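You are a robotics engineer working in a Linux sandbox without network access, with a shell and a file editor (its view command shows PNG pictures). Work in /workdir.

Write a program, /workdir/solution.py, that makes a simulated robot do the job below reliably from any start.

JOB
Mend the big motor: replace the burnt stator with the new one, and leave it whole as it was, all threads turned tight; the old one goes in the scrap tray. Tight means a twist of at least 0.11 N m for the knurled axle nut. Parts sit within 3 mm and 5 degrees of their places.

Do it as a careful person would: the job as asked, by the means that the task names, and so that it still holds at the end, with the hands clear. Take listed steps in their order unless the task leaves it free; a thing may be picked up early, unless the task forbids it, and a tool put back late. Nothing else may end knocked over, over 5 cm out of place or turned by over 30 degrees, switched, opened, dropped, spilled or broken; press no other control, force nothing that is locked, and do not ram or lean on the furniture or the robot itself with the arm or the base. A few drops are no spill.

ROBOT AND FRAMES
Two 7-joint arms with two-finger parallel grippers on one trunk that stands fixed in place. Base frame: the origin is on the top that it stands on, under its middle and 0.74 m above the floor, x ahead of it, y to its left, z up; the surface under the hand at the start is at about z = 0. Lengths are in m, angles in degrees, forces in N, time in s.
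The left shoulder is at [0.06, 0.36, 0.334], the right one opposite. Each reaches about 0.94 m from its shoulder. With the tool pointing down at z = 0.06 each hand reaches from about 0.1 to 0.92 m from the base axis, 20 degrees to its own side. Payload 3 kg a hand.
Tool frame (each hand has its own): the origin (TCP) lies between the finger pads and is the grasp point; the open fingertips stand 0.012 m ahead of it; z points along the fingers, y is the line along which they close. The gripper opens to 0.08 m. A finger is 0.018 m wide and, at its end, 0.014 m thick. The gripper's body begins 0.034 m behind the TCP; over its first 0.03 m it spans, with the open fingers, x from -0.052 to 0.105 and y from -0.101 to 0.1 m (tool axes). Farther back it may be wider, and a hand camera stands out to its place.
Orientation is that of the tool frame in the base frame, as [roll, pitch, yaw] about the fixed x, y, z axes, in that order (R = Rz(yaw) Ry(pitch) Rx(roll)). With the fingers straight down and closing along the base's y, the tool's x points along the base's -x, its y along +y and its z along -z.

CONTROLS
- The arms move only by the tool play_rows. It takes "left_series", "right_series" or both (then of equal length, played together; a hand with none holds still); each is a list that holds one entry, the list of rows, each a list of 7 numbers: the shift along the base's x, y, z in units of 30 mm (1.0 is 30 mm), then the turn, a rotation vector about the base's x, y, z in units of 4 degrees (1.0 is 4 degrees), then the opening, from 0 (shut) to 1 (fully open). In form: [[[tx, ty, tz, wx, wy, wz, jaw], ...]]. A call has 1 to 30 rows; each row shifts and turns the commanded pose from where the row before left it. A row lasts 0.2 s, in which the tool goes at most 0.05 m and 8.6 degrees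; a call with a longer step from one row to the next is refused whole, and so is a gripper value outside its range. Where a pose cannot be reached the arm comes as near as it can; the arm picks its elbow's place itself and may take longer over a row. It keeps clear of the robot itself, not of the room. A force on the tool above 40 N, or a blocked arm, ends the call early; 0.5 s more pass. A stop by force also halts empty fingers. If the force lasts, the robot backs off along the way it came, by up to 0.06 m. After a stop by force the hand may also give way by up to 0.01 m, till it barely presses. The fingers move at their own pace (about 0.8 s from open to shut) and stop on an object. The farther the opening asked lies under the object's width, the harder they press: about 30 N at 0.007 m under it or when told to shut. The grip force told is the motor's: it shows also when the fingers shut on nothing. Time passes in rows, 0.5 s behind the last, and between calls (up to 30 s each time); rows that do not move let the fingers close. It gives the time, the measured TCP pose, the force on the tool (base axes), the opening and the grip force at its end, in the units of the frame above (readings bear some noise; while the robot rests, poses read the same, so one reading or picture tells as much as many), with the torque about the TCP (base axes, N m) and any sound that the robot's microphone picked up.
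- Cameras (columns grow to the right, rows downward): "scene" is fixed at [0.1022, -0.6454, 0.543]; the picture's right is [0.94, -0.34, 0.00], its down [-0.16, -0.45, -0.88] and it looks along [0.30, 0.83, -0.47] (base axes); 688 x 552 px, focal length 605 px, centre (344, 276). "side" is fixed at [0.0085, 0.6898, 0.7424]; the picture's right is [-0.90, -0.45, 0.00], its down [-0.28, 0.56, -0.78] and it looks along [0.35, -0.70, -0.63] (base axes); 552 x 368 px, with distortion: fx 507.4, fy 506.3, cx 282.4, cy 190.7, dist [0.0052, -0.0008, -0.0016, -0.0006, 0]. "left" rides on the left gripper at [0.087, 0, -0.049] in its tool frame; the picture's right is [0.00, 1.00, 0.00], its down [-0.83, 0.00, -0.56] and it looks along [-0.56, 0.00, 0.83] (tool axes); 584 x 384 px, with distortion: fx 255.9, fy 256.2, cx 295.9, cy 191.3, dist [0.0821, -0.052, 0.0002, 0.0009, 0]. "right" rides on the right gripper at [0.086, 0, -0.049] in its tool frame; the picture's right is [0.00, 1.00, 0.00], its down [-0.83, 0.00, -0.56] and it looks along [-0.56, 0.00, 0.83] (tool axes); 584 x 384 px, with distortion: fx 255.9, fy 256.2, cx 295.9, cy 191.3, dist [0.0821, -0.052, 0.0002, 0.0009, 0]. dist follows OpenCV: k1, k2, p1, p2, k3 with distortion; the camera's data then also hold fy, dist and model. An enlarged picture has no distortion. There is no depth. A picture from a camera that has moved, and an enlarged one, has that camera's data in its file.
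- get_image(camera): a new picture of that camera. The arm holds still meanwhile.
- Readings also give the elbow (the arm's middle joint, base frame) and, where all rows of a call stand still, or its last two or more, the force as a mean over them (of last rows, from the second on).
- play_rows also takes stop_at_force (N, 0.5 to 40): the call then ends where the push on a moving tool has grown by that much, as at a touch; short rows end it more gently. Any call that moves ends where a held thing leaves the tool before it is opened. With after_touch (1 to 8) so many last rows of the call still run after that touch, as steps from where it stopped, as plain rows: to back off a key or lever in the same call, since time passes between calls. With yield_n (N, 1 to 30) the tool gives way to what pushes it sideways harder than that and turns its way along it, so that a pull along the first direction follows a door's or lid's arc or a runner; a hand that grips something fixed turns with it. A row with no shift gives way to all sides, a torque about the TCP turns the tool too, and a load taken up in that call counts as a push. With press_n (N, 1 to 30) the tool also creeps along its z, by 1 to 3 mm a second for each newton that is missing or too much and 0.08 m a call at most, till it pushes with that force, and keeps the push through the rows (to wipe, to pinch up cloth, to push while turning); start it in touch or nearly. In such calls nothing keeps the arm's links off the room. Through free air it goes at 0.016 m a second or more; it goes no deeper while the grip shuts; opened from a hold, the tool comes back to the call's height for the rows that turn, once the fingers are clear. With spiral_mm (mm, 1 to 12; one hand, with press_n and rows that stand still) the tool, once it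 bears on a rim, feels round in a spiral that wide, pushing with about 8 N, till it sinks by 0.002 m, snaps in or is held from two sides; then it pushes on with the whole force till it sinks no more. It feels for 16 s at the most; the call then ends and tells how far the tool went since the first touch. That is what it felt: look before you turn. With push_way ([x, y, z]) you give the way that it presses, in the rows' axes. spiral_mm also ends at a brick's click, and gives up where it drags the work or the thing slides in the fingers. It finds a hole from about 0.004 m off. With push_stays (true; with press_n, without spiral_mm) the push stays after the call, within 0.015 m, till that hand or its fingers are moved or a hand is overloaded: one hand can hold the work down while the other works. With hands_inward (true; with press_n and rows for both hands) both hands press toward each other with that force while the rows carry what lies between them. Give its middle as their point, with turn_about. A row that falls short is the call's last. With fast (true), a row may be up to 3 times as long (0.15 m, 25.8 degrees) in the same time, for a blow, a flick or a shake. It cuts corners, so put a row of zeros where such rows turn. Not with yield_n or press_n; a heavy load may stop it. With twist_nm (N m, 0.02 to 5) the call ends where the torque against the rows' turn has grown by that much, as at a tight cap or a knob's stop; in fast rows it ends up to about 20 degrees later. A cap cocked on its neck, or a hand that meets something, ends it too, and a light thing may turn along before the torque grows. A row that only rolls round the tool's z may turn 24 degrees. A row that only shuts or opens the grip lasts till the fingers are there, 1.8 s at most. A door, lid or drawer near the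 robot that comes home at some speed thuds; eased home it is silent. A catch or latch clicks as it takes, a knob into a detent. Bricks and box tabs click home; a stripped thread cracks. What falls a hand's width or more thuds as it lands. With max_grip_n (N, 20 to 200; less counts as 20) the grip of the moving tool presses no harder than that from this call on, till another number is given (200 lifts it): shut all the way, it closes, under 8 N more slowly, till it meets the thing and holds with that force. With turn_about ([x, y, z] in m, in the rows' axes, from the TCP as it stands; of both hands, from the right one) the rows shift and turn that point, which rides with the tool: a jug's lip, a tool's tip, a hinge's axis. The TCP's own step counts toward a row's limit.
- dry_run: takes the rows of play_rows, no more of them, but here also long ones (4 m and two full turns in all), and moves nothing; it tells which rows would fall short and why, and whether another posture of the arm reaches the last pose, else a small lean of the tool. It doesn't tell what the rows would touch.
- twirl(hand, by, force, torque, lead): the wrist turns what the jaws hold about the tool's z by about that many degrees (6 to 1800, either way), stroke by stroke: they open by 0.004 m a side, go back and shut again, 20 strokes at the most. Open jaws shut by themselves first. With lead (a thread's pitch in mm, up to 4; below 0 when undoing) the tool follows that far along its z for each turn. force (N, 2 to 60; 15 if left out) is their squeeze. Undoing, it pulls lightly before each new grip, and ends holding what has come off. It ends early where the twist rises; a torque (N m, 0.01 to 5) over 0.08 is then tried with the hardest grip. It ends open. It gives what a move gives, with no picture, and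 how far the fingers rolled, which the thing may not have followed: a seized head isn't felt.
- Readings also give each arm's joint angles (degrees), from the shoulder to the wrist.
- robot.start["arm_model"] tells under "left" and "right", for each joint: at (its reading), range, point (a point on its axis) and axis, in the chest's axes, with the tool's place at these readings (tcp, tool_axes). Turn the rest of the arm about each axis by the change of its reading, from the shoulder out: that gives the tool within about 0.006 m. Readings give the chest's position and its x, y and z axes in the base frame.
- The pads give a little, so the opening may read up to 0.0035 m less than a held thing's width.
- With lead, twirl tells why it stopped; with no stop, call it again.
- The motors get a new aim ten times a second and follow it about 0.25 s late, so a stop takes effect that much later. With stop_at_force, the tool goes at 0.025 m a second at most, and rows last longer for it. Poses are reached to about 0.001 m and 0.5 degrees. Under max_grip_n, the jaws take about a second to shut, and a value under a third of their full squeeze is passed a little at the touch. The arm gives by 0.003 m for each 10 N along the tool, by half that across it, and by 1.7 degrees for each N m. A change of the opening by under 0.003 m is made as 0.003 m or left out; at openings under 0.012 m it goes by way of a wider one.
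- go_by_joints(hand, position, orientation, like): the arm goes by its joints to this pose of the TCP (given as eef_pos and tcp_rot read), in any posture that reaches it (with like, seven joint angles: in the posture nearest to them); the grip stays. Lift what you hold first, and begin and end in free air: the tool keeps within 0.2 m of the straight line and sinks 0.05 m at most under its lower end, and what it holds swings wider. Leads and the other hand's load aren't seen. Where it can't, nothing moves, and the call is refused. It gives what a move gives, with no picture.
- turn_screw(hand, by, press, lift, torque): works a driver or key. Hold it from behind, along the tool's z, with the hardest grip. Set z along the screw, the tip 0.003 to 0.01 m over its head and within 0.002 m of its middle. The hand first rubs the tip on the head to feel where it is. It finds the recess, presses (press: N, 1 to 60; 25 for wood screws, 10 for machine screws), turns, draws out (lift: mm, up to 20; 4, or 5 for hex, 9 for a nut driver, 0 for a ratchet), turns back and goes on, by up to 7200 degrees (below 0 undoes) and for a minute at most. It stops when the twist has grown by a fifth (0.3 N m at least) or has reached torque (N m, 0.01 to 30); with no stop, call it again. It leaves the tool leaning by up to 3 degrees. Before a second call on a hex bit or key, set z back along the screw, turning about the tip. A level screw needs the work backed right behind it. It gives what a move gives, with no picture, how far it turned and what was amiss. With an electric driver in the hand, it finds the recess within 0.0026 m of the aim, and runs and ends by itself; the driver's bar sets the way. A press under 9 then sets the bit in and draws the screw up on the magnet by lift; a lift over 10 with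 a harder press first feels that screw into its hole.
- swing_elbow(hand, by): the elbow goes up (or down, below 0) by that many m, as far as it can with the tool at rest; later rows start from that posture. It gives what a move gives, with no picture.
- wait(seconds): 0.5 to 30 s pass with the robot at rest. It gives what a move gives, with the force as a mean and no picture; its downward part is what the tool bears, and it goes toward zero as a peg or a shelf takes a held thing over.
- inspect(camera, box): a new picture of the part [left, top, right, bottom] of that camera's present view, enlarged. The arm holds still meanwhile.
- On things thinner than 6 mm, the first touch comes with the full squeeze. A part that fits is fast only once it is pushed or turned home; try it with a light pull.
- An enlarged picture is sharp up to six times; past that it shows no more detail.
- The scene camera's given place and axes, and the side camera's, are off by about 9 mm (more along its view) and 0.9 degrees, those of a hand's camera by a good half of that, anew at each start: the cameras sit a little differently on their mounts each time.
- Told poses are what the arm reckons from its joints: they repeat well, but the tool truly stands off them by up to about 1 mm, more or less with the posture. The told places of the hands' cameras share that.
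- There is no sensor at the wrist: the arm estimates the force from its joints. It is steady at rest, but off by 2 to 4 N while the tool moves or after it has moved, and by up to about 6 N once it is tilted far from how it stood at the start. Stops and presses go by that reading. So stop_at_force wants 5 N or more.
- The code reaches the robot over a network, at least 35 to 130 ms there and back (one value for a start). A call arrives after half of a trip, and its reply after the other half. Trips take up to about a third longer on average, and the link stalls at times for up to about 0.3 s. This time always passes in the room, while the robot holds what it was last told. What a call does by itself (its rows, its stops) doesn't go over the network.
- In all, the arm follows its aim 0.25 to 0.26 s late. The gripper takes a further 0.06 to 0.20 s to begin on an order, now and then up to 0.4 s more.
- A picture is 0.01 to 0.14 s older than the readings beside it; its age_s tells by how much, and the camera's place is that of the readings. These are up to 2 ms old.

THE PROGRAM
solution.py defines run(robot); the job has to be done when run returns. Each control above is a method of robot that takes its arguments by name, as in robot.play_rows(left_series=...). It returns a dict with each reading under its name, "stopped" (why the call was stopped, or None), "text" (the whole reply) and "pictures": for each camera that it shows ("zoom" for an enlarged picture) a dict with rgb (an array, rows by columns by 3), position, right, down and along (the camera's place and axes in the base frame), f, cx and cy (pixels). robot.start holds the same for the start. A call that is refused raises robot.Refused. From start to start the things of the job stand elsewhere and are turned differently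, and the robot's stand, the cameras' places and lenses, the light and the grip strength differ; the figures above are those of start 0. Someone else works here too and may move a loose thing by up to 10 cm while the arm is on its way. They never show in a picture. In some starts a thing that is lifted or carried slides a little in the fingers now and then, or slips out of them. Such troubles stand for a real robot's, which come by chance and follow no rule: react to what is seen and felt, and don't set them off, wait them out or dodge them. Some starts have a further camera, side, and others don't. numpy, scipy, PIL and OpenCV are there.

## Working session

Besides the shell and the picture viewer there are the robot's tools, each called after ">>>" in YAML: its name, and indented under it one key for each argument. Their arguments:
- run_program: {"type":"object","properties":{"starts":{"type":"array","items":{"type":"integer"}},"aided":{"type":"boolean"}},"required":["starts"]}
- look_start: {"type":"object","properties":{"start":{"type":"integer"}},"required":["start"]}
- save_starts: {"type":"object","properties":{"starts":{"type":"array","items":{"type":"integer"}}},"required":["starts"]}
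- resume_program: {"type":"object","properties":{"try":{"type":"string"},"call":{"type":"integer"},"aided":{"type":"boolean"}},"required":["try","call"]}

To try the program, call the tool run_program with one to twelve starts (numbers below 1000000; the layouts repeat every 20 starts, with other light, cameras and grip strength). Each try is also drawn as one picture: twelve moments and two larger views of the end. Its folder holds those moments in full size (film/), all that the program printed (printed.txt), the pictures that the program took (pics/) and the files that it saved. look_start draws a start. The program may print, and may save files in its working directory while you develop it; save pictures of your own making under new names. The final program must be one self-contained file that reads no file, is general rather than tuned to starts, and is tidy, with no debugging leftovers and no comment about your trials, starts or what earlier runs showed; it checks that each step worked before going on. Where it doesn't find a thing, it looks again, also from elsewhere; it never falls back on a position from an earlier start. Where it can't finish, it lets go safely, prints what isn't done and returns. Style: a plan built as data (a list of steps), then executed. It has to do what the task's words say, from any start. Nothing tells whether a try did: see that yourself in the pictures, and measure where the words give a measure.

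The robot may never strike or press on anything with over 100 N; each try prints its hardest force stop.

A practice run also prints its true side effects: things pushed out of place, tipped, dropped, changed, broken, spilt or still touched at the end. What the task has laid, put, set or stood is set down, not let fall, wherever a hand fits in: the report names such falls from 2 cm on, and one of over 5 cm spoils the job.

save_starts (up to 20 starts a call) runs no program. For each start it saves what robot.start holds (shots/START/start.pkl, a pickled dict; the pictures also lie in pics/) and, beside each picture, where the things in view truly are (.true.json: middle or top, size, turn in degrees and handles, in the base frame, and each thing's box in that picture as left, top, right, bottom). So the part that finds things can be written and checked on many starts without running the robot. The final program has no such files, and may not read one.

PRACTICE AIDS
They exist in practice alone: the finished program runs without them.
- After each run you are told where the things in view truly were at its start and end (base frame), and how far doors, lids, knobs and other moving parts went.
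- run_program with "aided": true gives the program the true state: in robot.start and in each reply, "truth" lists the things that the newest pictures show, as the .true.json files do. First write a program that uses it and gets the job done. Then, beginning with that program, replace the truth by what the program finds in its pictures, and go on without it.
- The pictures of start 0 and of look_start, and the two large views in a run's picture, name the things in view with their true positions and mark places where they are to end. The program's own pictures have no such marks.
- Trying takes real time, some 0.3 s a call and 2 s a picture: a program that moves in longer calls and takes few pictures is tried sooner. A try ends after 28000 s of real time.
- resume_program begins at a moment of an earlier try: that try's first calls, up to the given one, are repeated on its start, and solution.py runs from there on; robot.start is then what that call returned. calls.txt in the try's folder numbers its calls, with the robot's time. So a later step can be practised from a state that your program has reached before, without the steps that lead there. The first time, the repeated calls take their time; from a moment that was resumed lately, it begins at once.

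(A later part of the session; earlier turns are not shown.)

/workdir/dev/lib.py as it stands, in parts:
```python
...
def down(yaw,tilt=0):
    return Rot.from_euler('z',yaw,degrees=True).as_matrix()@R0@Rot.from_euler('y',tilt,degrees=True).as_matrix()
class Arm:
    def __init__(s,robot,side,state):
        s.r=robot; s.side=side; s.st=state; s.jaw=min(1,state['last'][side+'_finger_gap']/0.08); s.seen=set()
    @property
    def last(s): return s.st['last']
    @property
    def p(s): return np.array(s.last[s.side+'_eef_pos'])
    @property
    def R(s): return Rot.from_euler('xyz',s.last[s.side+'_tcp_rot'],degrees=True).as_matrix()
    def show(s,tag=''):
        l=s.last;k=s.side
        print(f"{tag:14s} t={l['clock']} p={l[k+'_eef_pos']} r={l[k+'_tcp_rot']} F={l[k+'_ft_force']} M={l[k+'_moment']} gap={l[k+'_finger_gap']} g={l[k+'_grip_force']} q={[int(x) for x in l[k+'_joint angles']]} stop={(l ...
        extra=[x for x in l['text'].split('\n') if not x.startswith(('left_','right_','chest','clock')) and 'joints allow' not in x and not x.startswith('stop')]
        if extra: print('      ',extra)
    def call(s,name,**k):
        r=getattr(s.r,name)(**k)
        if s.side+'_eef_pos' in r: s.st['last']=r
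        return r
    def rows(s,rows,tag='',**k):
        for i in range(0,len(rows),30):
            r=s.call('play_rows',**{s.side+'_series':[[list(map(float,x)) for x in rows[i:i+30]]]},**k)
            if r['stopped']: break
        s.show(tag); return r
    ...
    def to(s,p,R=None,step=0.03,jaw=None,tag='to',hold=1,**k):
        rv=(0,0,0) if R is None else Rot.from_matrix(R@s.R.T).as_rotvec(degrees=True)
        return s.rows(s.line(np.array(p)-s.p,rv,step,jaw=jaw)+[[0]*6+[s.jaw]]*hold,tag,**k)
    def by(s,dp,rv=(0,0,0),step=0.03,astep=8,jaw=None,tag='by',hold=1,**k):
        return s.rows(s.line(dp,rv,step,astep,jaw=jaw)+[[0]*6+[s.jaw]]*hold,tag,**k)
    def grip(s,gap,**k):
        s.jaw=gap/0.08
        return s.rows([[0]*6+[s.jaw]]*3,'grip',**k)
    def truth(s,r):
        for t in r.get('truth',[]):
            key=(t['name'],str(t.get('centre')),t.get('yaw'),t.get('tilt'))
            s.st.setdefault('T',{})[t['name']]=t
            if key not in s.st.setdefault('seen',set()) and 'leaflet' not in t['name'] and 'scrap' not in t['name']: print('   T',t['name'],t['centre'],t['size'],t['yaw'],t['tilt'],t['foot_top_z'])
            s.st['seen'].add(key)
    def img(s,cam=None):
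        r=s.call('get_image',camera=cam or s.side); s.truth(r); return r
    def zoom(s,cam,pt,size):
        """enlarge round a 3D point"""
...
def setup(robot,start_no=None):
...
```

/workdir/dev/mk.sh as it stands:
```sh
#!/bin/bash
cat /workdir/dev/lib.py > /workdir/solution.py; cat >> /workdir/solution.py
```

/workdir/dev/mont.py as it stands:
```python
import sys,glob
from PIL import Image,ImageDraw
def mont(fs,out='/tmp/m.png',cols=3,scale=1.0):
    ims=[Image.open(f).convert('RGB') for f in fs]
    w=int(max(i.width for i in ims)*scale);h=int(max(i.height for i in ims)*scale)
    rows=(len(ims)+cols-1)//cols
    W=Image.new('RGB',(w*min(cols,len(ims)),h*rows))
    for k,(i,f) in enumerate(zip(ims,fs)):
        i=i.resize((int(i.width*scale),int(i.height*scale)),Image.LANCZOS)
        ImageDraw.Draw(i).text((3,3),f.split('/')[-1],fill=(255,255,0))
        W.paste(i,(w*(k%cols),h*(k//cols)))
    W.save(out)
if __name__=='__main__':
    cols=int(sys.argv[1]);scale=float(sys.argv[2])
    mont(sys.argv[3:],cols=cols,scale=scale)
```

View /tmp/m.png

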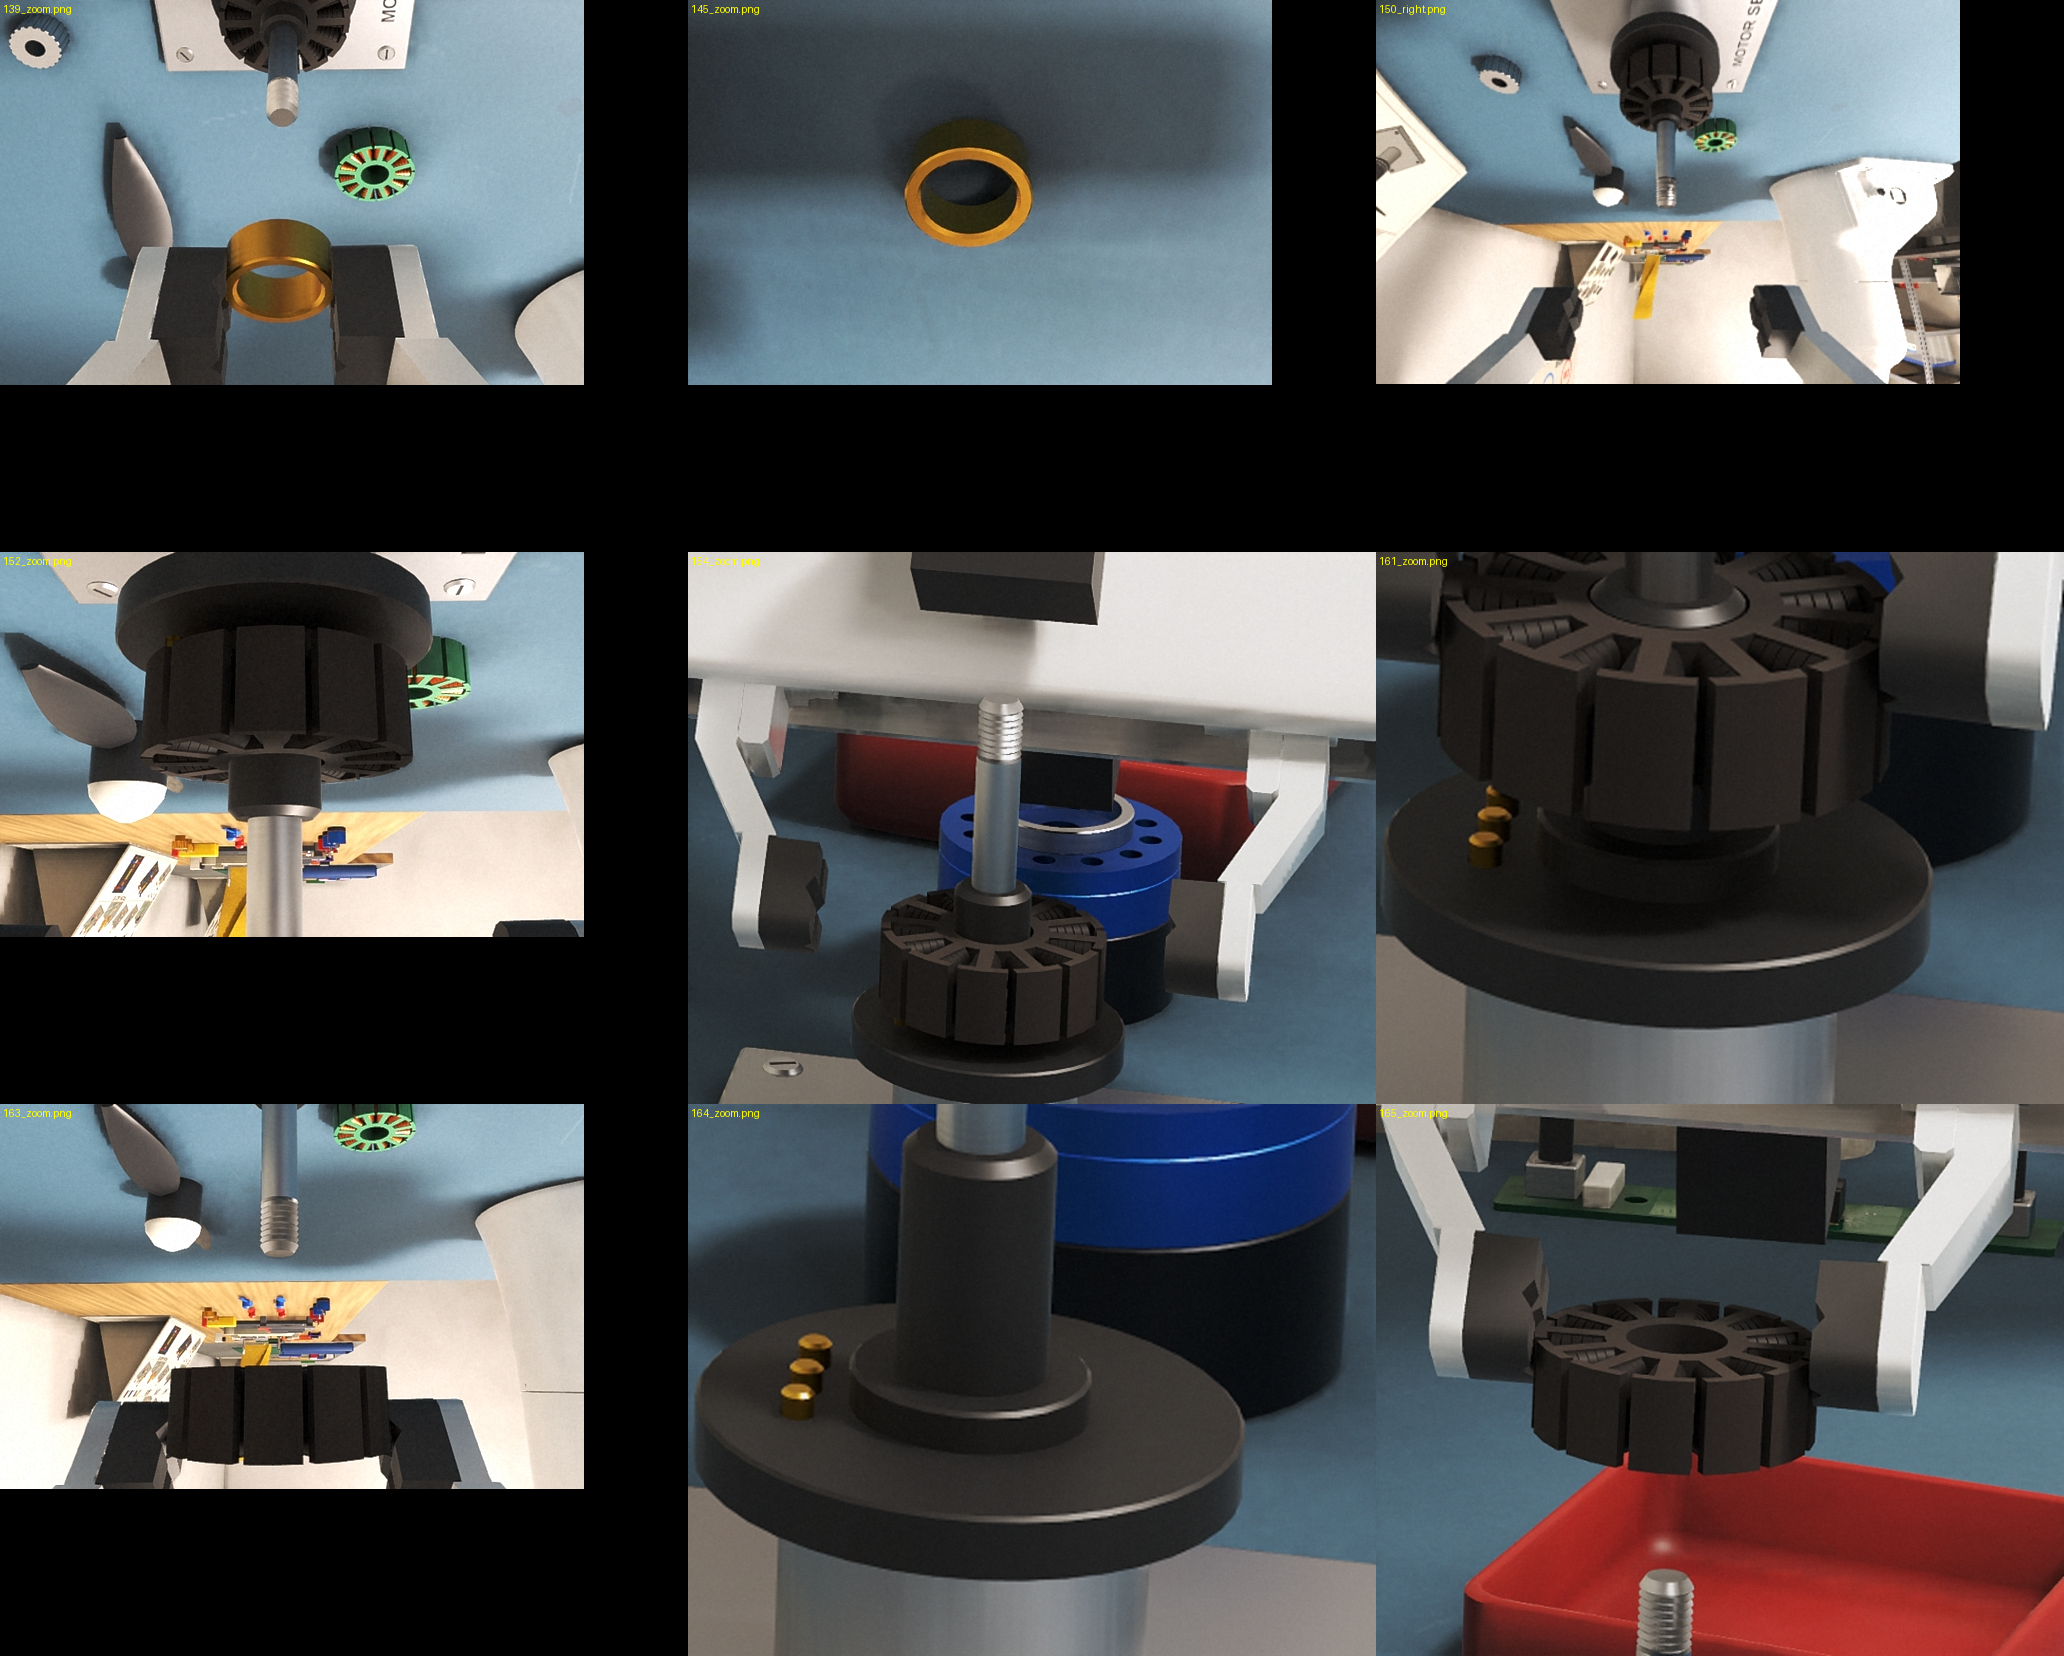

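```bash
cd /workdir; tail -2 runs/009_start7/calls.txt; dev/mk.sh <<'E'
def run(robot):
    L,R=setup(robot,7)
    M=np.array([0.291,0.0775,0])
    R.jaw=0
    T=np.array([0.291,-0.17,0])
    R.to(T+[0,0,0.15])
    R.to(T+[0,0,0.06],step=0.02)
    R.by([0,0,-0.05],step=0.004,stop_at_force=5)
    R.grip(0.052)
    R.img()
    R.by([0,0,0.13])
    R.to(M+[0,0,0.18],down(90))
    R.call('go_by_joints',hand='right',position=list(M+[0,0,0.18]),orientation=[180,0,-90],like=[45,5,17,138,-2,37,-26]); R.show('gbj')
    for d in ([0.0002,0,0],)*4+([-0.0002,0,0],)*4+([0,0.0004,0],)*3+([0,-0.0004,0],)*3:
        R.by(d,hold=1)
    R.call('wait',seconds=3);R.show('wait')
    S=np.array([0.246,0.199,0])
    R.to(S+[0,0,0.15],down(90,38),jaw=0.8)
    R.img()
    R.to(S+[0,0,0.0195],down(90,38),step=0.01,stop_at_force=8)
    R.grip(0,max_grip_n=40)
    R.by([0,0,0.13],step=0.015)
    R.to(M+[0,0,0.135],down(90,38))
    R.img()
    R.zoom('right',M+[0,0,0.12],0.07)
E
```

```text
141 350.9 s inspect
142 351.1 s inspect
```

>>> resume_program:
  try: "009_start7"
  call: 142
  aided: true

```text
start 7: the program ran to its end; ended at 408 s after 31 calls; force stops 0; side effects: lift stator is still touched; picture: runs/010_start7/film.png
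truly, at the start (base frame, m): new stator middle [0.246, 0.199, 0.007], turned -68.0 degrees; motor bell middle [0.291, 0.078, 0.07], turned -90.0 degrees; large black propeller middle [0.291, 0.077, 0.108], turned -90.0 degrees; lift scrap top [0.291, -0.17, 0.004], turned 78.0 degrees; motor leaflet middle [0.561, 0.057, 0.133], turned -110.0 degrees; scrap tray middle [0.291, -0.17, 0.014], turned 78.0 degrees
truly, at the end (base frame, m): new stator middle [0.291, 0.078, 0.123], turned -68.0 degrees; brass collar middle [0.2, -0.051, 0.004], turned -91.0 degrees; ball bearing middle [0.38, -0.019, 0.004], turned -92.0 degrees; motor bell middle [0.29, -0.05, 0.02], turned -94.0 degrees; red spacer middle [0.4, 0.05, 0.007], turned -90.0 degrees; knurled axle nut middle [0.4, 0.121, 0.006], turned 76.0 degrees; large black propeller middle [0.371, 0.301, 0.024], turned -89.0 degrees; burnt stator middle [0.291, -0.169, 0.011], turned -89.0 degrees; lift scrap top [0.291, -0.17, 0.004], turned 78.0 degrees; motor leaflet middle [0.563, 0.056, 0.133], turned -110.0 degrees; scrap tray middle [0.291, -0.17, 0.014], turned 78.0 degrees
, -0.02] gap=0.0522 g=0.0 q=[44, 4, 17, 138, -2, 37, -26] stop=
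by             t=380.1 p=[0.2914, 0.0773, 0.1795] r=[180.0, 0.2, -89.8] F=[0.5, 0.9, -0.3] M=[-0.1, 0.05, -0.03] gap=0.0522 g=0.0 q=[44, 4, 17, 138, -2, 37, -26] stop=
by             t=381.1 p=[0.2914, 0.0773, 0.1795] r=[180.0, 0.2, -89.8] F=[0.4, 0.9, -0.2] M=[-0.1, 0.04, -0.03] gap=0.0522 g=0.1 q=[44, 4, 17, 138, -2, 37, -26] stop=
by             t=382.1 p=[0.2914, 0.0773, 0.1795] r=[180.0, 0.2, -89.8] F=[0.5, 0.9, -0.2] M=[-0.11, 0.05, -0.04] gap=0.0522 g=0.1 q=[44, 4, 17, 138, -2, 37, -26] stop=
by             t=383.1 p=[0.2912, 0.0784, 0.1794] r=[180.0, 0.2, -89.8] F=[0.2, 0.3, -0.2] M=[-0.07, 0.02, 0.0] gap=0.0522 g=0.1 q=[44, 5, 17, 137, -2, 37, -26] stop=
by             t=384.2 p=[0.2912, 0.0783, 0.1795] r=[180.0, 0.2, -89.8] F=[0.3, 0.3, -0.3] M=[-0.06, 0.01, -0.01] gap=0.0522 g=0.1 q=[44, 5, 17, 137, -2, 37, -26] stop=
by             t=385.2 p=[0.2912, 0.0783, 0.1795] r=[180.0, 0.2, -89.8] F=[0.3, 0.3, -0.2] M=[-0.07, 0.02, 0.0] gap=0.0522 g=0.1 q=[44, 5, 17, 137, -2, 37, -26] stop=
by             t=386.2 p=[0.2912, 0.0783, 0.1795] r=[180.0, 0.2, -89.8] F=[0.3, 0.3, -0.2] M=[-0.07, 0.02, 0.0] gap=0.0522 g=0.0 q=[44, 5, 17, 137, -2, 37, -26] stop=
by             t=387.3 p=[0.2906, 0.0771, 0.1796] r=[180.0, 0.2, -89.8] F=[0.3, 0.2, -0.1] M=[-0.03, 0.04, 0.05] gap=0.0522 g=0.1 q=[44, 4, 17, 138, -2, 37, -26] stop=
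wait           t=390.9 p=[0.2905, 0.0771, 0.1795] r=[180.0, 0.2, -89.8] F=[0.3, 0.2, -0.1] M=[-0.03, 0.04, 0.05] gap=0.0522 g=0.0 q=[44, 4, 17, 138, -2, 37, -26] stop=
to             t=394.9 p=[0.2466, 0.1989, 0.1505] r=[-179.9, -38.2, -90.5] F=[2.3, 2.0, 1.3] M=[-0.16, 0.1, 0.28] gap=0.0643 g=0.2 q=[37, 60, 58, 77, -46, 107, 9] stop=
to             t=401.2 p=[0.2464, 0.1989, 0.0184] r=[-179.9, -38.2, -90.0] F=[1.3, 1.8, 2.8] M=[-0.02, 0.05, 0.29] gap=0.0643 g=0.0 q=[41, 71, 50, 74, -51, 98, 9] stop=
grip           t=402.8 p=[0.2464, 0.1989, 0.0184] r=[-179.9, -38.2, -90.0] F=[1.4, 1.5, 2.9] M=[-0.01, 0.05, 0.3] gap=0.04 g=36.1 q=[41, 71, 50, 74, -51, 98, 9] stop=
by             t=405.5 p=[0.2466, 0.1988, 0.1486] r=[-179.9, -38.2, -90.0] F=[3.3, 1.5, -1.6] M=[-0.26, 0.16, 0.05] gap=0.04 g=35.7 q=[36, 62, 59, 77, -47, 108, 9] stop=
to             t=407.4 p=[0.2903, 0.0776, 0.1346] r=[179.9, -37.8, -89.8] F=[2.4, 1.0, 0.0] M=[-0.08, 0.17, 0.16] gap=0.04 g=36.6 q=[12, 52, 65, 106, -48, 97, 9] stop=
   T new stator [0.291, 0.078, 0.123] [0.041, 0.041, 0.014] -68.0 0 [0.116, 0.13]
```

```bash
cd /workdir; head -22 runs/010_start7/printed.txt | grep -v "   T "| cut -c1-170;  python3 dev/mont.py 2 1 $(ls runs/010_start7/pics/*.png | tail -n 4)
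```

```text
to             t=355.3 p=[0.2914, -0.17, 0.151] r=[-179.7, 38.1, -89.9] F=[-0.9, 0.7, -1.1] M=[-0.1, 0.19, -0.35] gap=0.0403 g=35.6 q=[-72, 60, 102, 164, 108, -26, -177] 
to             t=357.9 p=[0.2903, -0.1702, 0.0598] r=[-179.7, 38.1, -89.8] F=[-1.9, 0.2, -2.8] M=[-0.04, 0.07, -0.23] gap=0.0403 g=35.6 q=[-47, 23, 73, 163, 114, 13, -182
by             t=360.8 p=[0.2898, -0.1696, 0.0227] r=[-179.8, 38.1, -89.9] F=[-1.5, -0.7, 0.5] M=[-0.03, 0.15, -0.36] gap=0.0403 g=35.6 q=[-28, 27, 51, 159, 121, 17, -193
grip           t=362.2 p=[0.2896, -0.1697, 0.0229] r=[-179.7, 38.1, -89.9] F=[-2.3, -0.9, 0.9] M=[-0.07, 0.13, -0.33] gap=0.0522 g=0.0 q=[-28, 27, 51, 159, 121, 17, -193]
by             t=364.4 p=[0.2901, -0.1702, 0.1528] r=[-179.7, 38.1, -89.8] F=[-2.6, -0.7, -2.1] M=[-0.04, -0.03, -0.52] gap=0.0522 g=0.1 q=[-73, 55, 103, 163, 115, -23, -
to             t=366.7 p=[0.2906, 0.0007, 0.1717] r=[-179.5, 12.4, -89.8] F=[-0.4, -1.8, -0.9] M=[0.25, -0.02, -0.09] gap=0.0522 g=0.0 q=[11, 20, 48, 124, 163, -32, -199]
       ['right hand out of reach, approached as far as the arm can: row 7 (row 7: joint 5, 6 at its end (1 is at the shoulder); short by 0.022 m and 4.0 degrees)']
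gbj            t=372.9 p=[0.291, 0.0772, 0.1799] r=[-180.0, 0.2, -90.3] F=[0.8, 0.6, 0.6] M=[-0.11, 0.14, 0.03] gap=0.0522 g=0.0 q=[44, 4, 17, 138, -2, 37, -26] stop=
by             t=373.9 p=[0.291, 0.0775, 0.1798] r=[-180.0, 0.2, -90.3] F=[0.9, 0.9, 0.7] M=[-0.12, 0.13, 0.0] gap=0.0522 g=0.0 q=[44, 4, 17, 138, -2, 37, -26] stop=
by             t=374.9 p=[0.291, 0.0775, 0.1798] r=[-180.0, 0.2, -90.3] F=[0.9, 0.9, 0.6] M=[-0.13, 0.11, -0.01] gap=0.0522 g=0.0 q=[44, 4, 17, 138, -2, 37, -26] stop=
by             t=376.0 p=[0.291, 0.0775, 0.1798] r=[-180.0, 0.2, -90.3] F=[0.9, 0.9, 0.7] M=[-0.13, 0.12, -0.01] gap=0.0522 g=0.1 q=[44, 4, 17, 138, -2, 37, -26] stop=
by             t=377.0 p=[0.292, 0.0775, 0.1798] r=[-180.0, 0.2, -90.3] F=[0.3, 0.7, 0.3] M=[-0.13, 0.07, -0.05] gap=0.0522 g=0.1 q=[44, 5, 17, 137, -2, 37, -26] stop=
```

View /tmp/m.png

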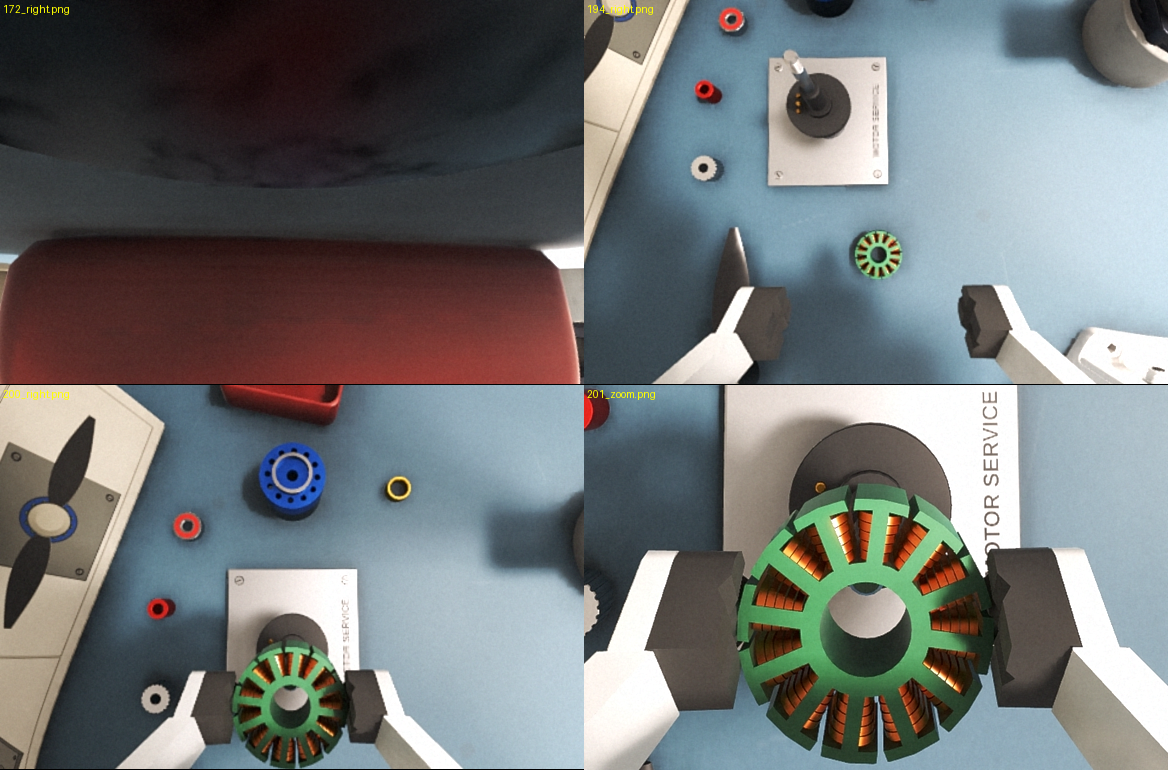

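```bash
cd /workdir; tail -1 runs/010_start7/calls.txt; python3 - <<'E'
s=open('dev/lib.py').read()
s=s.replace("""        print(f"{tag:14s} t={l['clock']} p""","""        if s.quiet and not l['stopped'] and tag in('to','by','grip'): return
        print(f"{tag:6s} p""").replace("class Arm:\n","class Arm:\n    quiet=False\n").replace(""" q={[int(x) for x in l[k+'_joint angles']]}""","""{' q='+str([int(x) for x in l[k+'_joint angles']]) if not s.quiet else ''}""").replace("[:70]","[:22]")
open('dev/lib.py','w').write(s)
E
dev/mk.sh <<'E'
def run(robot):
    L,R=setup(robot,7); R.quiet=True
    M=np.array([0.291,0.0775,0])
    R.jaw=0
    R.to(M+[0,0,0.062],step=0.005,stop_at_force=8,tag='ins')
    R.zoom('scene',M+[0,0,0.08],0.1)
    R.grip(0.06)
    R.to(M+[0,0,0.17])
    R.to(M+[0,0,0.17],down(90))
    R.img()
    def pick(name,h,gap):
        c=R.st['T'][name]['centre']; c=np.array([c[0],c[1],0])
        R.to([*R.p[:2],0.16]); R.to(c+[0,0,0.16],down(yaw),jaw=gap/0.08)
        R.to(c+[0,0,h+0.02]); R.to(c+[0,0,h],step=0.005,stop_at_force=8,tag='at')
        R.grip(0,max_grip_n=40)
        R.to(c+[0,0,0.16]); R.to(M+[0,0,0.16],down(yaw))
        R.img()
    def put(name,h,seat,gap,offs):
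        t=R.st['T'][name]['centre']; inhand=np.array([t[0],t[1],0])-R.p*[1,1,0]; print('inhand',inhand)
        for o in offs+[(0,0)]:
            c=M-inhand+[o[0]/1000,o[1]/1000,0]
            R.to(c+[0,0,0.116+h])
            R.to(c+[0,0,seat+h-0.003],step=0.004,stop_at_force=8,tag=f'{o}')
            print('      depth left',round(R.p[2]-seat-h,4))
            if o!=(0,0): R.to([*R.p[:2],0.118+h],step=0.01)
        R.grip(gap); R.to(M+[0,0,0.16]); R.img()
    R.call('get_image',camera='scene'); R.truth(R.r.get_image(camera='side')); R.truth(R.r.get_image(camera='scene'))
    yaw=90
    R.st['T']['brass collar']={'centre':[0.2,-0.051]}
    pick('brass collar',0.014,0.04); put('brass collar',0.014,0.063,0.035,[(1,0),(2,0),(0,2)])
    yaw=0
    R.st['T']['ball bearing']={'centre':[0.38,-0.019]}
    pick('ball bearing',0.0135,0.04); put('ball bearing',0.0135,0.072,0.04,[(1,0),(0,1),(2,0),(0,2),(3,0)])
    yaw=90
    R.st['T']['motor bell']={'centre':[0.29,-0.05]}
    pick('motor bell',0.037,0.07); put('motor bell',0.037,0.05,0.07,[(1,0),(0,1),(2,0),(0,2)])
    yaw=0
    R.st['T']['red spacer']={'centre':[0.4,0.05]}
    pick('red spacer',0.0185,0.035); put('red spacer',0.0185,0.085,0.035,[(1,0),(0,1),(2,0),(0,2),(0,3)])
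    R.st['T']['knurled axle nut']={'centre':[0.4,0.121]}
    pick('knurled axle nut',0.0135,0.04)
E
```

```text
173 407.8 s inspect
```

>>> resume_program:
  try: "010_start7"
  call: 173
  aided: true

```text
start 7: the program ran to its end; ended at 605 s after 120 calls; force stops 0; side effects: lift nut is still touched; picture: runs/011_start7/film.png
truly, at the start (base frame, m): new stator middle [0.246, 0.199, 0.007], turned -68.0 degrees; motor bell middle [0.291, 0.078, 0.07], turned -90.0 degrees; large black propeller middle [0.291, 0.077, 0.108], turned -90.0 degrees; lift scrap top [0.291, -0.17, 0.004], turned 78.0 degrees; motor leaflet middle [0.561, 0.057, 0.133], turned -110.0 degrees; scrap tray middle [0.291, -0.17, 0.014], turned 78.0 degrees
truly, at the end (base frame, m): new stator middle [0.291, 0.078, 0.056], turned -68.0 degrees; brass collar middle [0.291, 0.077, 0.067], turned -91.0 degrees; ball bearing middle [0.291, 0.078, 0.076], turned -92.0 degrees; motor bell middle [0.291, 0.078, 0.07], turned -94.0 degrees; red spacer middle [0.4, 0.05, 0.007], turned -90.0 degrees; knurled axle nut middle [0.291, 0.078, 0.151], turned 77.0 degrees; large black propeller middle [0.371, 0.301, 0.024], turned -89.0 degrees; burnt stator middle [0.291, -0.169, 0.011], turned -89.0 degrees; lift scrap top [0.291, -0.17, 0.004], turned 78.0 degrees; motor leaflet middle [0.563, 0.056, 0.133], turned -110.0 degrees; scrap tray middle [0.291, -0.17, 0.014], turned 78.0 degrees
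4, -90.0] F=[1.4, 0.4, 1.8] M=[-0.04, 0.12, 0.07] gap=0.0694 g=0.1 stop=
   T motor bell [0.291, 0.078, 0.143] [0.05, 0.05, 0.04] -94.0 0 [0.123, 0.163]
inhand [0.0004 0.0001 0.    ]
(1, 0) p=[0.291, 0.0778, 0.0864] r=[-180.0, 0.0, -90.0] F=[-0.3, -0.5, 1.5] M=[0.01, 0.12, 0.13] gap=0.0493 g=35.8 stop=stopped in row 19 (rig
      depth left -0.0006
(0, 1) p=[0.2915, 0.0772, 0.0863] r=[-180.0, 0.0, -90.0] F=[0.8, 0.2, 2.0] M=[-0.05, 0.1, 0.1] gap=0.0493 g=35.7 stop=stopped in row 19 (rig
      depth left -0.0007
(2, 0) p=[0.2923, 0.0779, 0.1137] r=[-180.0, 0.0, -90.0] F=[0.9, -0.7, 0.8] M=[-0.09, 0.12, -0.05] gap=0.0493 g=35.7 stop=stopped in row 13 (rig
      depth left 0.0267
(0, 2) p=[0.2909, 0.0792, 0.1133] r=[-180.0, 0.0, -90.0] F=[-0.2, -1.2, 0.7] M=[0.02, -0.04, 0.07] gap=0.0493 g=35.5 stop=stopped in row 12 (rig
      depth left 0.0263
(0, 0) p=[0.2911, 0.0779, 0.0862] r=[-180.0, 0.0, -90.0] F=[1.7, -0.1, 1.8] M=[0.07, 0.23, 0.18] gap=0.0493 g=35.8 stop=stopped in row 19 (rig
      depth left -0.0008
   T motor bell [0.291, 0.078, 0.07] [0.05, 0.05, 0.04] -95.0 0 [0.05, 0.09]
at     p=[0.4009, 0.0501, 0.0337] r=[179.8, -0.1, -179.9] F=[2.0, 0.5, 0.3] M=[-0.05, 0.33, 0.1] gap=0.0352 g=0.1 stop=stopped in row 3 (righ
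   T ball bearing [0.291, 0.078, 0.076] [0.024, 0.024, 0.008] -92.0 0 [0.072, 0.08]
   T motor bell [0.291, 0.078, 0.07] [0.05, 0.05, 0.04] -94.0 0 [0.05, 0.09]
inhand [ 0.1086 -0.0273  0.    ]
(1, 0) p=[0.1842, 0.1048, 0.0993] r=[-179.7, 0.1, 180.0] F=[0.4, 0.0, 1.5] M=[-0.18, 0.07, 0.16] gap=0.0 g=26.8 stop=
      depth left -0.0042
(0, 1) p=[0.1823, 0.106, 0.1013] r=[-179.7, 0.1, 180.0] F=[1.4, 0.0, 0.4] M=[-0.05, 0.02, 0.19] gap=0.0 g=27.0 stop=
      depth left -0.0022
(2, 0) p=[0.1842, 0.1053, 0.1008] r=[-179.7, 0.1, 180.0] F=[-0.3, 0.0, 0.6] M=[-0.1, -0.03, -0.05] gap=0.0 g=26.4 stop=
      depth left -0.0027
(0, 2) p=[0.1827, 0.1058, 0.1002] r=[-179.7, 0.1, 180.0] F=[1.3, 2.0, 0.4] M=[-0.41, 0.15, 0.02] gap=0.0 g=26.6 stop=
      depth left -0.0033
(0, 3) p=[0.1824, 0.1085, 0.1005] r=[-179.7, 0.1, 180.0] F=[1.7, 0.6, -0.3] M=[-0.08, 0.16, 0.1] gap=0.0 g=27.0 stop=
      depth left -0.003
(0, 0) p=[0.1825, 0.1054, 0.101] r=[-179.7, 0.1, 180.0] F=[1.9, 0.1, 1.3] M=[0.02, 0.23, 0.02] gap=0.0 g=26.8 stop=
      depth left -0.0025
at     p=[0.3998, 0.1212, 0.0136] r=[179.9, 0.2, -179.9] F=[0.3, 1.1, 0.7] M=[-0.09, -0.04, -0.08] gap=0.04 g=0.1 stop=
   T knurled axle nut [0.291, 0.078, 0.151] [0.022, 0.022, 0.012] 77.0 0 [0.145, 0.158]
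```

```bash
cd /workdir; head -62 runs/011_start7/printed.txt | cut -c1-150; tail -3 runs/011_start7/calls.txt
```

```text
ins    p=[0.2907, 0.0775, 0.0676] r=[179.9, -37.7, -89.8] F=[3.5, -0.3, 2.1] M=[0.0, 0.1, 0.22] gap=0.04 g=36.2 stop=stopped in row 16 (rig
   T new stator [0.291, 0.078, 0.056] [0.041, 0.041, 0.014] -68.0 0 [0.049, 0.063]
   T brass collar [0.2, -0.051, 0.004] [0.02, 0.02, 0.008] -91.0 0 [0.0, 0.008]
   T ball bearing [0.38, -0.019, 0.004] [0.024, 0.024, 0.008] -92.0 0 [0.0, 0.008]
   T motor bell [0.29, -0.05, 0.02] [0.05, 0.05, 0.04] -94.0 0 [0.0, 0.04]
   T red spacer [0.4, 0.05, 0.007] [0.016, 0.016, 0.014] -90.0 0 [0.0, 0.014]
   T knurled axle nut [0.4, 0.121, 0.006] [0.022, 0.022, 0.012] 76.0 0 [0.0, 0.012]
   T large black propeller [0.371, 0.301, 0.024] [0.254, 0.038, 0.047] -89.0 0 [0.0, 0.047]
   T burnt stator [0.291, -0.169, 0.011] [0.041, 0.041, 0.014] -89.0 0 [0.004, 0.018]
at     p=[0.2001, -0.0511, 0.0147] r=[-179.9, -0.1, -90.0] F=[0.8, -0.9, 1.4] M=[0.05, 0.13, 0.05] gap=0.04 g=0.1 stop=
   T brass collar [0.291, 0.078, 0.15] [0.02, 0.02, 0.008] -91.0 0 [0.145, 0.154]
inhand [-0.0001  0.0005  0.    ]
(1, 0) p=[0.2915, 0.0773, 0.0846] r=[179.9, 0.3, -90.1] F=[1.2, 0.9, -0.1] M=[-0.19, 0.23, 0.03] gap=0.0179 g=35.6 stop=stopped in row 15 (rig
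      depth left 0.0076
(2, 0) p=[0.2924, 0.0772, 0.0852] r=[179.9, 0.2, -90.1] F=[1.5, 0.1, 1.2] M=[-0.09, 0.15, -0.01] gap=0.0179 g=35.8 stop=stopped in row 14 (rig
      depth left 0.0082
(0, 2) p=[0.2909, 0.0791, 0.0864] r=[179.8, 0.3, -90.1] F=[0.7, -0.2, 0.7] M=[-0.07, 0.1, 0.18] gap=0.0179 g=35.7 stop=stopped in row 14 (rig
      depth left 0.0094
(0, 0) p=[0.2909, 0.0774, 0.0789] r=[179.9, 0.2, -90.1] F=[0.5, -0.7, 0.2] M=[0.09, 0.02, 0.03] gap=0.0179 g=35.8 stop=stopped in row 15 (rig
      depth left 0.0019
   T brass collar [0.291, 0.077, 0.067] [0.02, 0.02, 0.008] -91.0 0 [0.063, 0.071]
at     p=[0.38, -0.0192, 0.0143] r=[-180.0, -0.1, -179.9] F=[0.3, -0.4, 0.8] M=[0.01, -0.01, 0.0] gap=0.04 g=0.1 stop=
   T ball bearing [0.291, 0.078, 0.15] [0.024, 0.024, 0.008] -92.0 0 [0.146, 0.154]
inhand [0.0006 0.0004 0.    ]
(1, 0) p=[0.2914, 0.0776, 0.1211] r=[-180.0, -0.1, -179.9] F=[0.8, 1.0, 0.2] M=[-0.23, 0.06, -0.03] gap=0.0227 g=36.0 stop=stopped in row 4 (righ
      depth left 0.0356
(0, 1) p=[0.2906, 0.0778, 0.0855] r=[-179.9, -0.1, -179.9] F=[1.6, 0.9, 1.2] M=[-0.28, 0.09, 0.04] gap=0.0227 g=36.1 stop=stopped in row 13 (rig
      depth left 0.0
(2, 0) p=[0.2918, 0.0783, 0.1208] r=[-180.0, -0.1, -179.9] F=[1.7, -0.1, -0.3] M=[0.1, 0.29, 0.07] gap=0.0227 g=36.1 stop=stopped in row 4 (righ
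      depth left 0.0353
(0, 2) p=[0.29, 0.0789, 0.1209] r=[-180.0, 0.0, -179.9] F=[0.6, -0.5, 1.2] M=[-0.01, 0.04, 0.16] gap=0.0227 g=36.5 stop=stopped in row 4 (righ
      depth left 0.0354
(3, 0) p=[0.2936, 0.0785, 0.1218] r=[-180.0, -0.1, -179.9] F=[0.2, -1.8, 1.0] M=[0.21, 0.11, 0.02] gap=0.0227 g=35.7 stop=stopped in row 4 (righ
      depth left 0.0363
(0, 0) p=[0.2909, 0.077, 0.0855] r=[-179.9, 0.0, -179.9] F=[0.9, -0.8, 0.6] M=[-0.02, 0.26, 0.02] gap=0.0227 g=35.7 stop=stopped in row 14 (rig
      depth left 0.0
   T ball bearing [0.291, 0.077, 0.076] [0.024, 0.024, 0.008] -92.0 0 [0.072, 0.08]
at     p=[0.29, -0.0498, 0.037] r=[-179.9, -0.4, -90.0] F=[1.4, 0.4, 1.8] M=[-0.04, 0.12, 0.07] gap=0.0694 g=0.1 stop=
   T motor bell [0.291, 0.078, 0.143] [0.05, 0.05, 0.04] -94.0 0 [0.123, 0.163]
inhand [0.0004 0.0001 0.    ]
(1, 0) p=[0.291, 0.0778, 0.0864] r=[-180.0, 0.0, -90.0] F=[-0.3, -0.5, 1.5] M=[0.01, 0.12, 0.13] gap=0.0493 g=35.8 stop=stopped in row 19 (rig
      depth left -0.0006
(0, 1) p=[0.2915, 0.0772, 0.0863] r=[-180.0, 0.0, -90.0] F=[0.8, 0.2, 2.0] M=[-0.05, 0.1, 0.1] gap=0.0493 g=35.7 stop=stopped in row 19 (rig
      depth left -0.0007
(2, 0) p=[0.2923, 0.0779, 0.1137] r=[-180.0, 0.0, -90.0] F=[0.9, -0.7, 0.8] M=[-0.09, 0.12, -0.05] gap=0.0493 g=35.7 stop=stopped in row 13 (rig
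      depth left 0.0267
(0, 2) p=[0.2909, 0.0792, 0.1133] r=[-180.0, 0.0, -90.0] F=[-0.2, -1.2, 0.7] M=[0.02, -0.04, 0.07] gap=0.0493 g=35.5 stop=stopped in row 12 (rig
      depth left 0.0263
(0, 0) p=[0.2911, 0.0779, 0.0862] r=[-180.0, 0.0, -90.0] F=[1.7, -0.1, 1.8] M=[0.07, 0.23, 0.18] gap=0.0493 g=35.8 stop=stopped in row 19 (rig
      depth left -0.0008
   T motor bell [0.291, 0.078, 0.07] [0.05, 0.05, 0.04] -95.0 0 [0.05, 0.09]
at     p=[0.4009, 0.0501, 0.0337] r=[179.8, -0.1, -179.9] F=[2.0, 0.5, 0.3] M=[-0.05, 0.33, 0.1] gap=0.0352 g=0.1 stop=stopped in row 3 (righ
   T ball bearing [0.291, 0.078, 0.076] [0.024, 0.024, 0.008] -92.0 0 [0.072, 0.08]
   T motor bell [0.291, 0.078, 0.07] [0.05, 0.05, 0.04] -94.0 0 [0.05, 0.09]
inhand [ 0.1086 -0.0273  0.    ]
(1, 0) p=[0.1842, 0.1048, 0.0993] r=[-179.7, 0.1, 180.0] F=[0.4, 0.0, 1.5] M=[-0.18, 0.07, 0.16] gap=0.0 g=26.8 stop=
      depth left -0.0042
(0, 1) p=[0.1823, 0.106, 0.1013] r=[-179.7, 0.1, 180.0] F=[1.4, 0.0, 0.4] M=[-0.05, 0.02, 0.19] gap=0.0 g=27.0 stop=
      depth left -0.0022
(2, 0) p=[0.1842, 0.1053, 0.1008] r=[-179.7, 0.1, 180.0] F=[-0.3, 0.0, 0.6] M=[-0.1, -0.03, -0.05] gap=0.0 g=26.4 stop=
      depth left -0.0027
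(0, 2) p=[0.1827, 0.1058, 0.1002] r=[-179.7, 0.1, 180.0] F=[1.3, 2.0, 0.4] M=[-0.41, 0.15, 0.02] gap=0.0 g=26.6 stop=
291 603.2 s play_rows
292 604.9 s play_rows
293 605.0 s get_image
```

```bash
cd /workdir; grep -v play_rows runs/011_start7/calls.txt | tail -16
```

```text
172 407.7 s get_image
173 407.8 s inspect
175 411.8 s inspect
179 416.8 s get_image
180 416.9 s get_image
181 417.1 s get_image
182 417.2 s get_image
190 429.3 s get_image
204 456.3 s get_image
212 469.4 s get_image
232 498.0 s get_image
240 510.9 s get_image
257 546.8 s get_image
265 559.4 s get_image
285 593.6 s get_image
293 605.0 s get_image
```

```bash
cd /workdir; dev/mk.sh <<'E'
def run(robot):
    L,R=setup(robot,7); R.quiet=True
    M=np.array([0.291,0.0775,0])
    R.jaw=0; h=0.0135; seat=0.072
    inhand=np.array([0.0006,0.0004,0])
    for o in [(1.5,0),(0,2),(-3,0),(0,-3.5)]:
        c=M-inhand+[o[0]/1000,o[1]/1000,0]
        R.to(c+[0,0,0.116+h])
        R.to(c+[0,0,seat+h-0.003],step=0.004,stop_at_force=6,tag=f'{o}')
        t=R.last['clock']
        r=R.rows([[0]*7]*2,'spiral',press_n=10,spiral_mm=4)
        print('  took',R.last['clock']-t, r['stopped'])
        R.zoom('scene',M+[0,0,0.1],0.06)
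        R.to([*R.p[:2],seat+h-0.003],step=0.004,stop_at_force=8,tag='on')
        R.to([*R.p[:2],0.118+h],step=0.01)
        R.zoom('scene',M+[0,0,0.1],0.06)
    for o in [(1.5,0),(0,2)]:
        c=M-inhand+[o[0]/1000,o[1]/1000,0]
        R.to(c+[0,0,0.116+h])
        R.to(c+[0,0,0.1+h],step=0.001,stop_at_force=15,tag=f'hard{o}')
        R.to([*R.p[:2],0.118+h],step=0.01)
        R.to(c+[0,0,0.114+h])
        R.to(c+[0,0,0.1+h],step=0.001,yield_n=2,tag=f'yield{o}')
        R.to([*R.p[:2],0.118+h],step=0.01)
        R.zoom('scene',M+[0,0,0.1],0.06)
E
```

```text
(no output)
```

>>> resume_program:
  try: "011_start7"
  call: 212
  aided: true

```text
start 7: the program ran to its end; ended at 545 s after 42 calls; force stops 0; side effects: lift bearing is still touched; picture: runs/012_start7/film.png
truly, at the start (base frame, m): new stator middle [0.246, 0.199, 0.007], turned -68.0 degrees; motor bell middle [0.291, 0.078, 0.07], turned -90.0 degrees; large black propeller middle [0.291, 0.077, 0.108], turned -90.0 degrees; lift scrap top [0.291, -0.17, 0.004], turned 78.0 degrees; motor leaflet middle [0.561, 0.057, 0.133], turned -110.0 degrees; scrap tray middle [0.291, -0.17, 0.014], turned 78.0 degrees
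truly, at the end (base frame, m): new stator middle [0.291, 0.078, 0.056], turned -68.0 degrees; brass collar middle [0.291, 0.078, 0.067], turned -91.0 degrees; ball bearing middle [0.29, 0.078, 0.123], turned -92.0 degrees; motor bell middle [0.29, -0.05, 0.02], turned -94.0 degrees; red spacer middle [0.4, 0.05, 0.007], turned -90.0 degrees; knurled axle nut middle [0.4, 0.121, 0.006], turned 76.0 degrees; large black propeller middle [0.371, 0.301, 0.024], turned -89.0 degrees; burnt stator middle [0.291, -0.169, 0.011], turned -89.0 degrees; lift scrap top [0.291, -0.17, 0.004], turned 78.0 degrees; motor leaflet middle [0.563, 0.056, 0.133], turned -110.0 degrees; scrap tray middle [0.291, -0.17, 0.014], turned 78.0 degrees
ing [0.291, 0.078, 0.076] [0.024, 0.024, 0.008] -92.0 0 [0.071, 0.08]
on     p=[0.2907, 0.0778, 0.0841] r=[-180.0, -0.1, -179.8] F=[1.8, -1.3, 4.3] M=[-0.06, 0.23, 0.16] gap=0.023 g=35.7 stop=
   T ball bearing [0.291, 0.078, 0.121] [0.024, 0.024, 0.008] -92.0 0 [0.117, 0.125]
(-3, 0) p=[0.2873, 0.0774, 0.1204] r=[-180.0, -0.1, -179.9] F=[0.5, 0.5, 1.1] M=[-0.17, 0.1, 0.07] gap=0.023 g=35.8 stop=stopped in row 4 (righ
spiral p=[0.2899, 0.0777, 0.0843] r=[179.9, -0.3, -179.7] F=[2.6, 0.3, 1.1] M=[-0.11, 0.3, 0.06] gap=0.023 g=35.4 stop=stopped in row 2 (righ
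       ['the right tool went since the first touch: [0.0028, 0.0001, -0.0364]']
  took 6.199999999999989 stopped in row 2 (right hand): it sank and bears again, or is held from two sides; the commanded pose is now the measured one
on     p=[0.29, 0.0778, 0.0843] r=[179.9, -0.3, -179.7] F=[1.5, -2.4, 8.2] M=[-0.19, 0.28, 0.05] gap=0.023 g=36.2 stop=
   T ball bearing [0.29, 0.077, 0.12] [0.024, 0.024, 0.008] -92.0 0 [0.116, 0.125]
(0, -3.5) p=[0.2906, 0.074, 0.1204] r=[179.9, -0.3, -179.7] F=[-0.3, -1.0, 1.4] M=[0.07, -0.04, 0.11] gap=0.023 g=35.5 stop=stopped in row 4 (righ
spiral p=[0.2907, 0.077, 0.084] r=[-179.9, -0.7, -179.6] F=[0.5, -0.4, 1.3] M=[0.03, 0.07, 0.06] gap=0.023 g=36.1 stop=stopped in row 2 (righ
       ['the right tool went since the first touch: [-0.0003, 0.0029, -0.0365]']
  took 5.5 stopped in row 2 (right hand): it sank and bears again, or is held from two sides; the commanded pose is now the measured one
   T ball bearing [0.291, 0.077, 0.076] [0.024, 0.024, 0.008] -92.0 0 [0.071, 0.08]
on     p=[0.2907, 0.0773, 0.0839] r=[-180.0, -0.6, -179.6] F=[0.1, -1.4, 4.6] M=[0.02, 0.05, 0.06] gap=0.023 g=35.9 stop=
   T ball bearing [0.291, 0.077, 0.121] [0.024, 0.024, 0.008] -92.0 0 [0.117, 0.125]
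hard(1.5, 0) p=[0.2913, 0.0776, 0.1133] r=[-179.9, -0.7, -179.6] F=[-2.8, 0.0, 0.8] M=[-0.08, 0.05, 0.01] gap=0.023 g=36.5 stop=
yield(1.5, 0) p=[0.2912, 0.0775, 0.1128] r=[-179.6, -0.1, -179.6] F=[0.3, 0.2, 0.0] M=[-0.24, 0.13, 0.19] gap=0.023 g=35.4 stop=
   T ball bearing [0.291, 0.077, 0.124] [0.024, 0.024, 0.008] -92.0 1 [0.119, 0.128]
hard(0, 2) p=[0.2908, 0.0787, 0.1188] r=[-179.6, -0.1, -179.6] F=[-0.4, -0.2, 1.2] M=[-0.14, -0.04, 0.1] gap=0.023 g=36.1 stop=stopped in row 15 (rig
yield(0, 2) p=[0.2901, 0.0777, 0.1127] r=[-179.4, -0.5, -179.6] F=[0.9, 0.8, 1.4] M=[-0.05, 0.13, 0.23] gap=0.023 g=35.6 stop=
   T ball bearing [0.29, 0.078, 0.123] [0.024, 0.024, 0.008] -92.0 1 [0.118, 0.127]
```

```bash
cd /workdir; dev/mk.sh <<'E'
def run(robot):
    L,R=setup(robot,7); R.quiet=True
    M=np.array([0.291,0.0775,0])
    def pick(c,h,gap,yaw):
        c=np.array([c[0],c[1],0])
        R.to([*R.p[:2],0.16]); R.to(c+[0,0,0.16],down(yaw),jaw=gap/0.08)
        R.to(c+[0,0,h+0.02]); R.to(c+[0,0,h],step=0.005,stop_at_force=8,tag='at')
        R.grip(0,max_grip_n=200)
        R.to(c+[0,0,0.16]); R.to(M+[0,0,0.16],down(90),tag='over')
        R.img()
    pick([0.4,0.05],0.0185,0.035,-45)
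    h=0.0185
    R.to(M+[0.002,0,0.116+h])
    R.to(M+[0.002,0,0.082+h],step=0.004,stop_at_force=6,tag='touch')
    R.rows([[0]*7]*2,'spiral',press_n=8,spiral_mm=4)
    R.grip(0.035); R.to(M+[0,0,0.16]); R.img()
    pick([0.4,0.121],0.0135,0.04,-45)
    h=0.0135
    R.to(M+[0.002,0,0.116+h])
    R.to(M+[0.002,0,0.1+h],step=0.004,stop_at_force=6,tag='touch')
    R.zoom('scene',M+[0,0,0.11],0.05)
    R.rows([[0]*7]*2,'spiral',press_n=6,spiral_mm=4)
    R.zoom('scene',M+[0,0,0.11],0.05)
    for k in range(4):
        R.call('twirl',hand='right',by=1080,force=30,lead=1.25,torque=0.15); R.show('twirl'); print(R.last['stopped'],R.last['clock'])
        R.zoom('scene',M+[0,0,0.11],0.05)
        if R.last['stopped']: break
E
```

```text
(no output)
```

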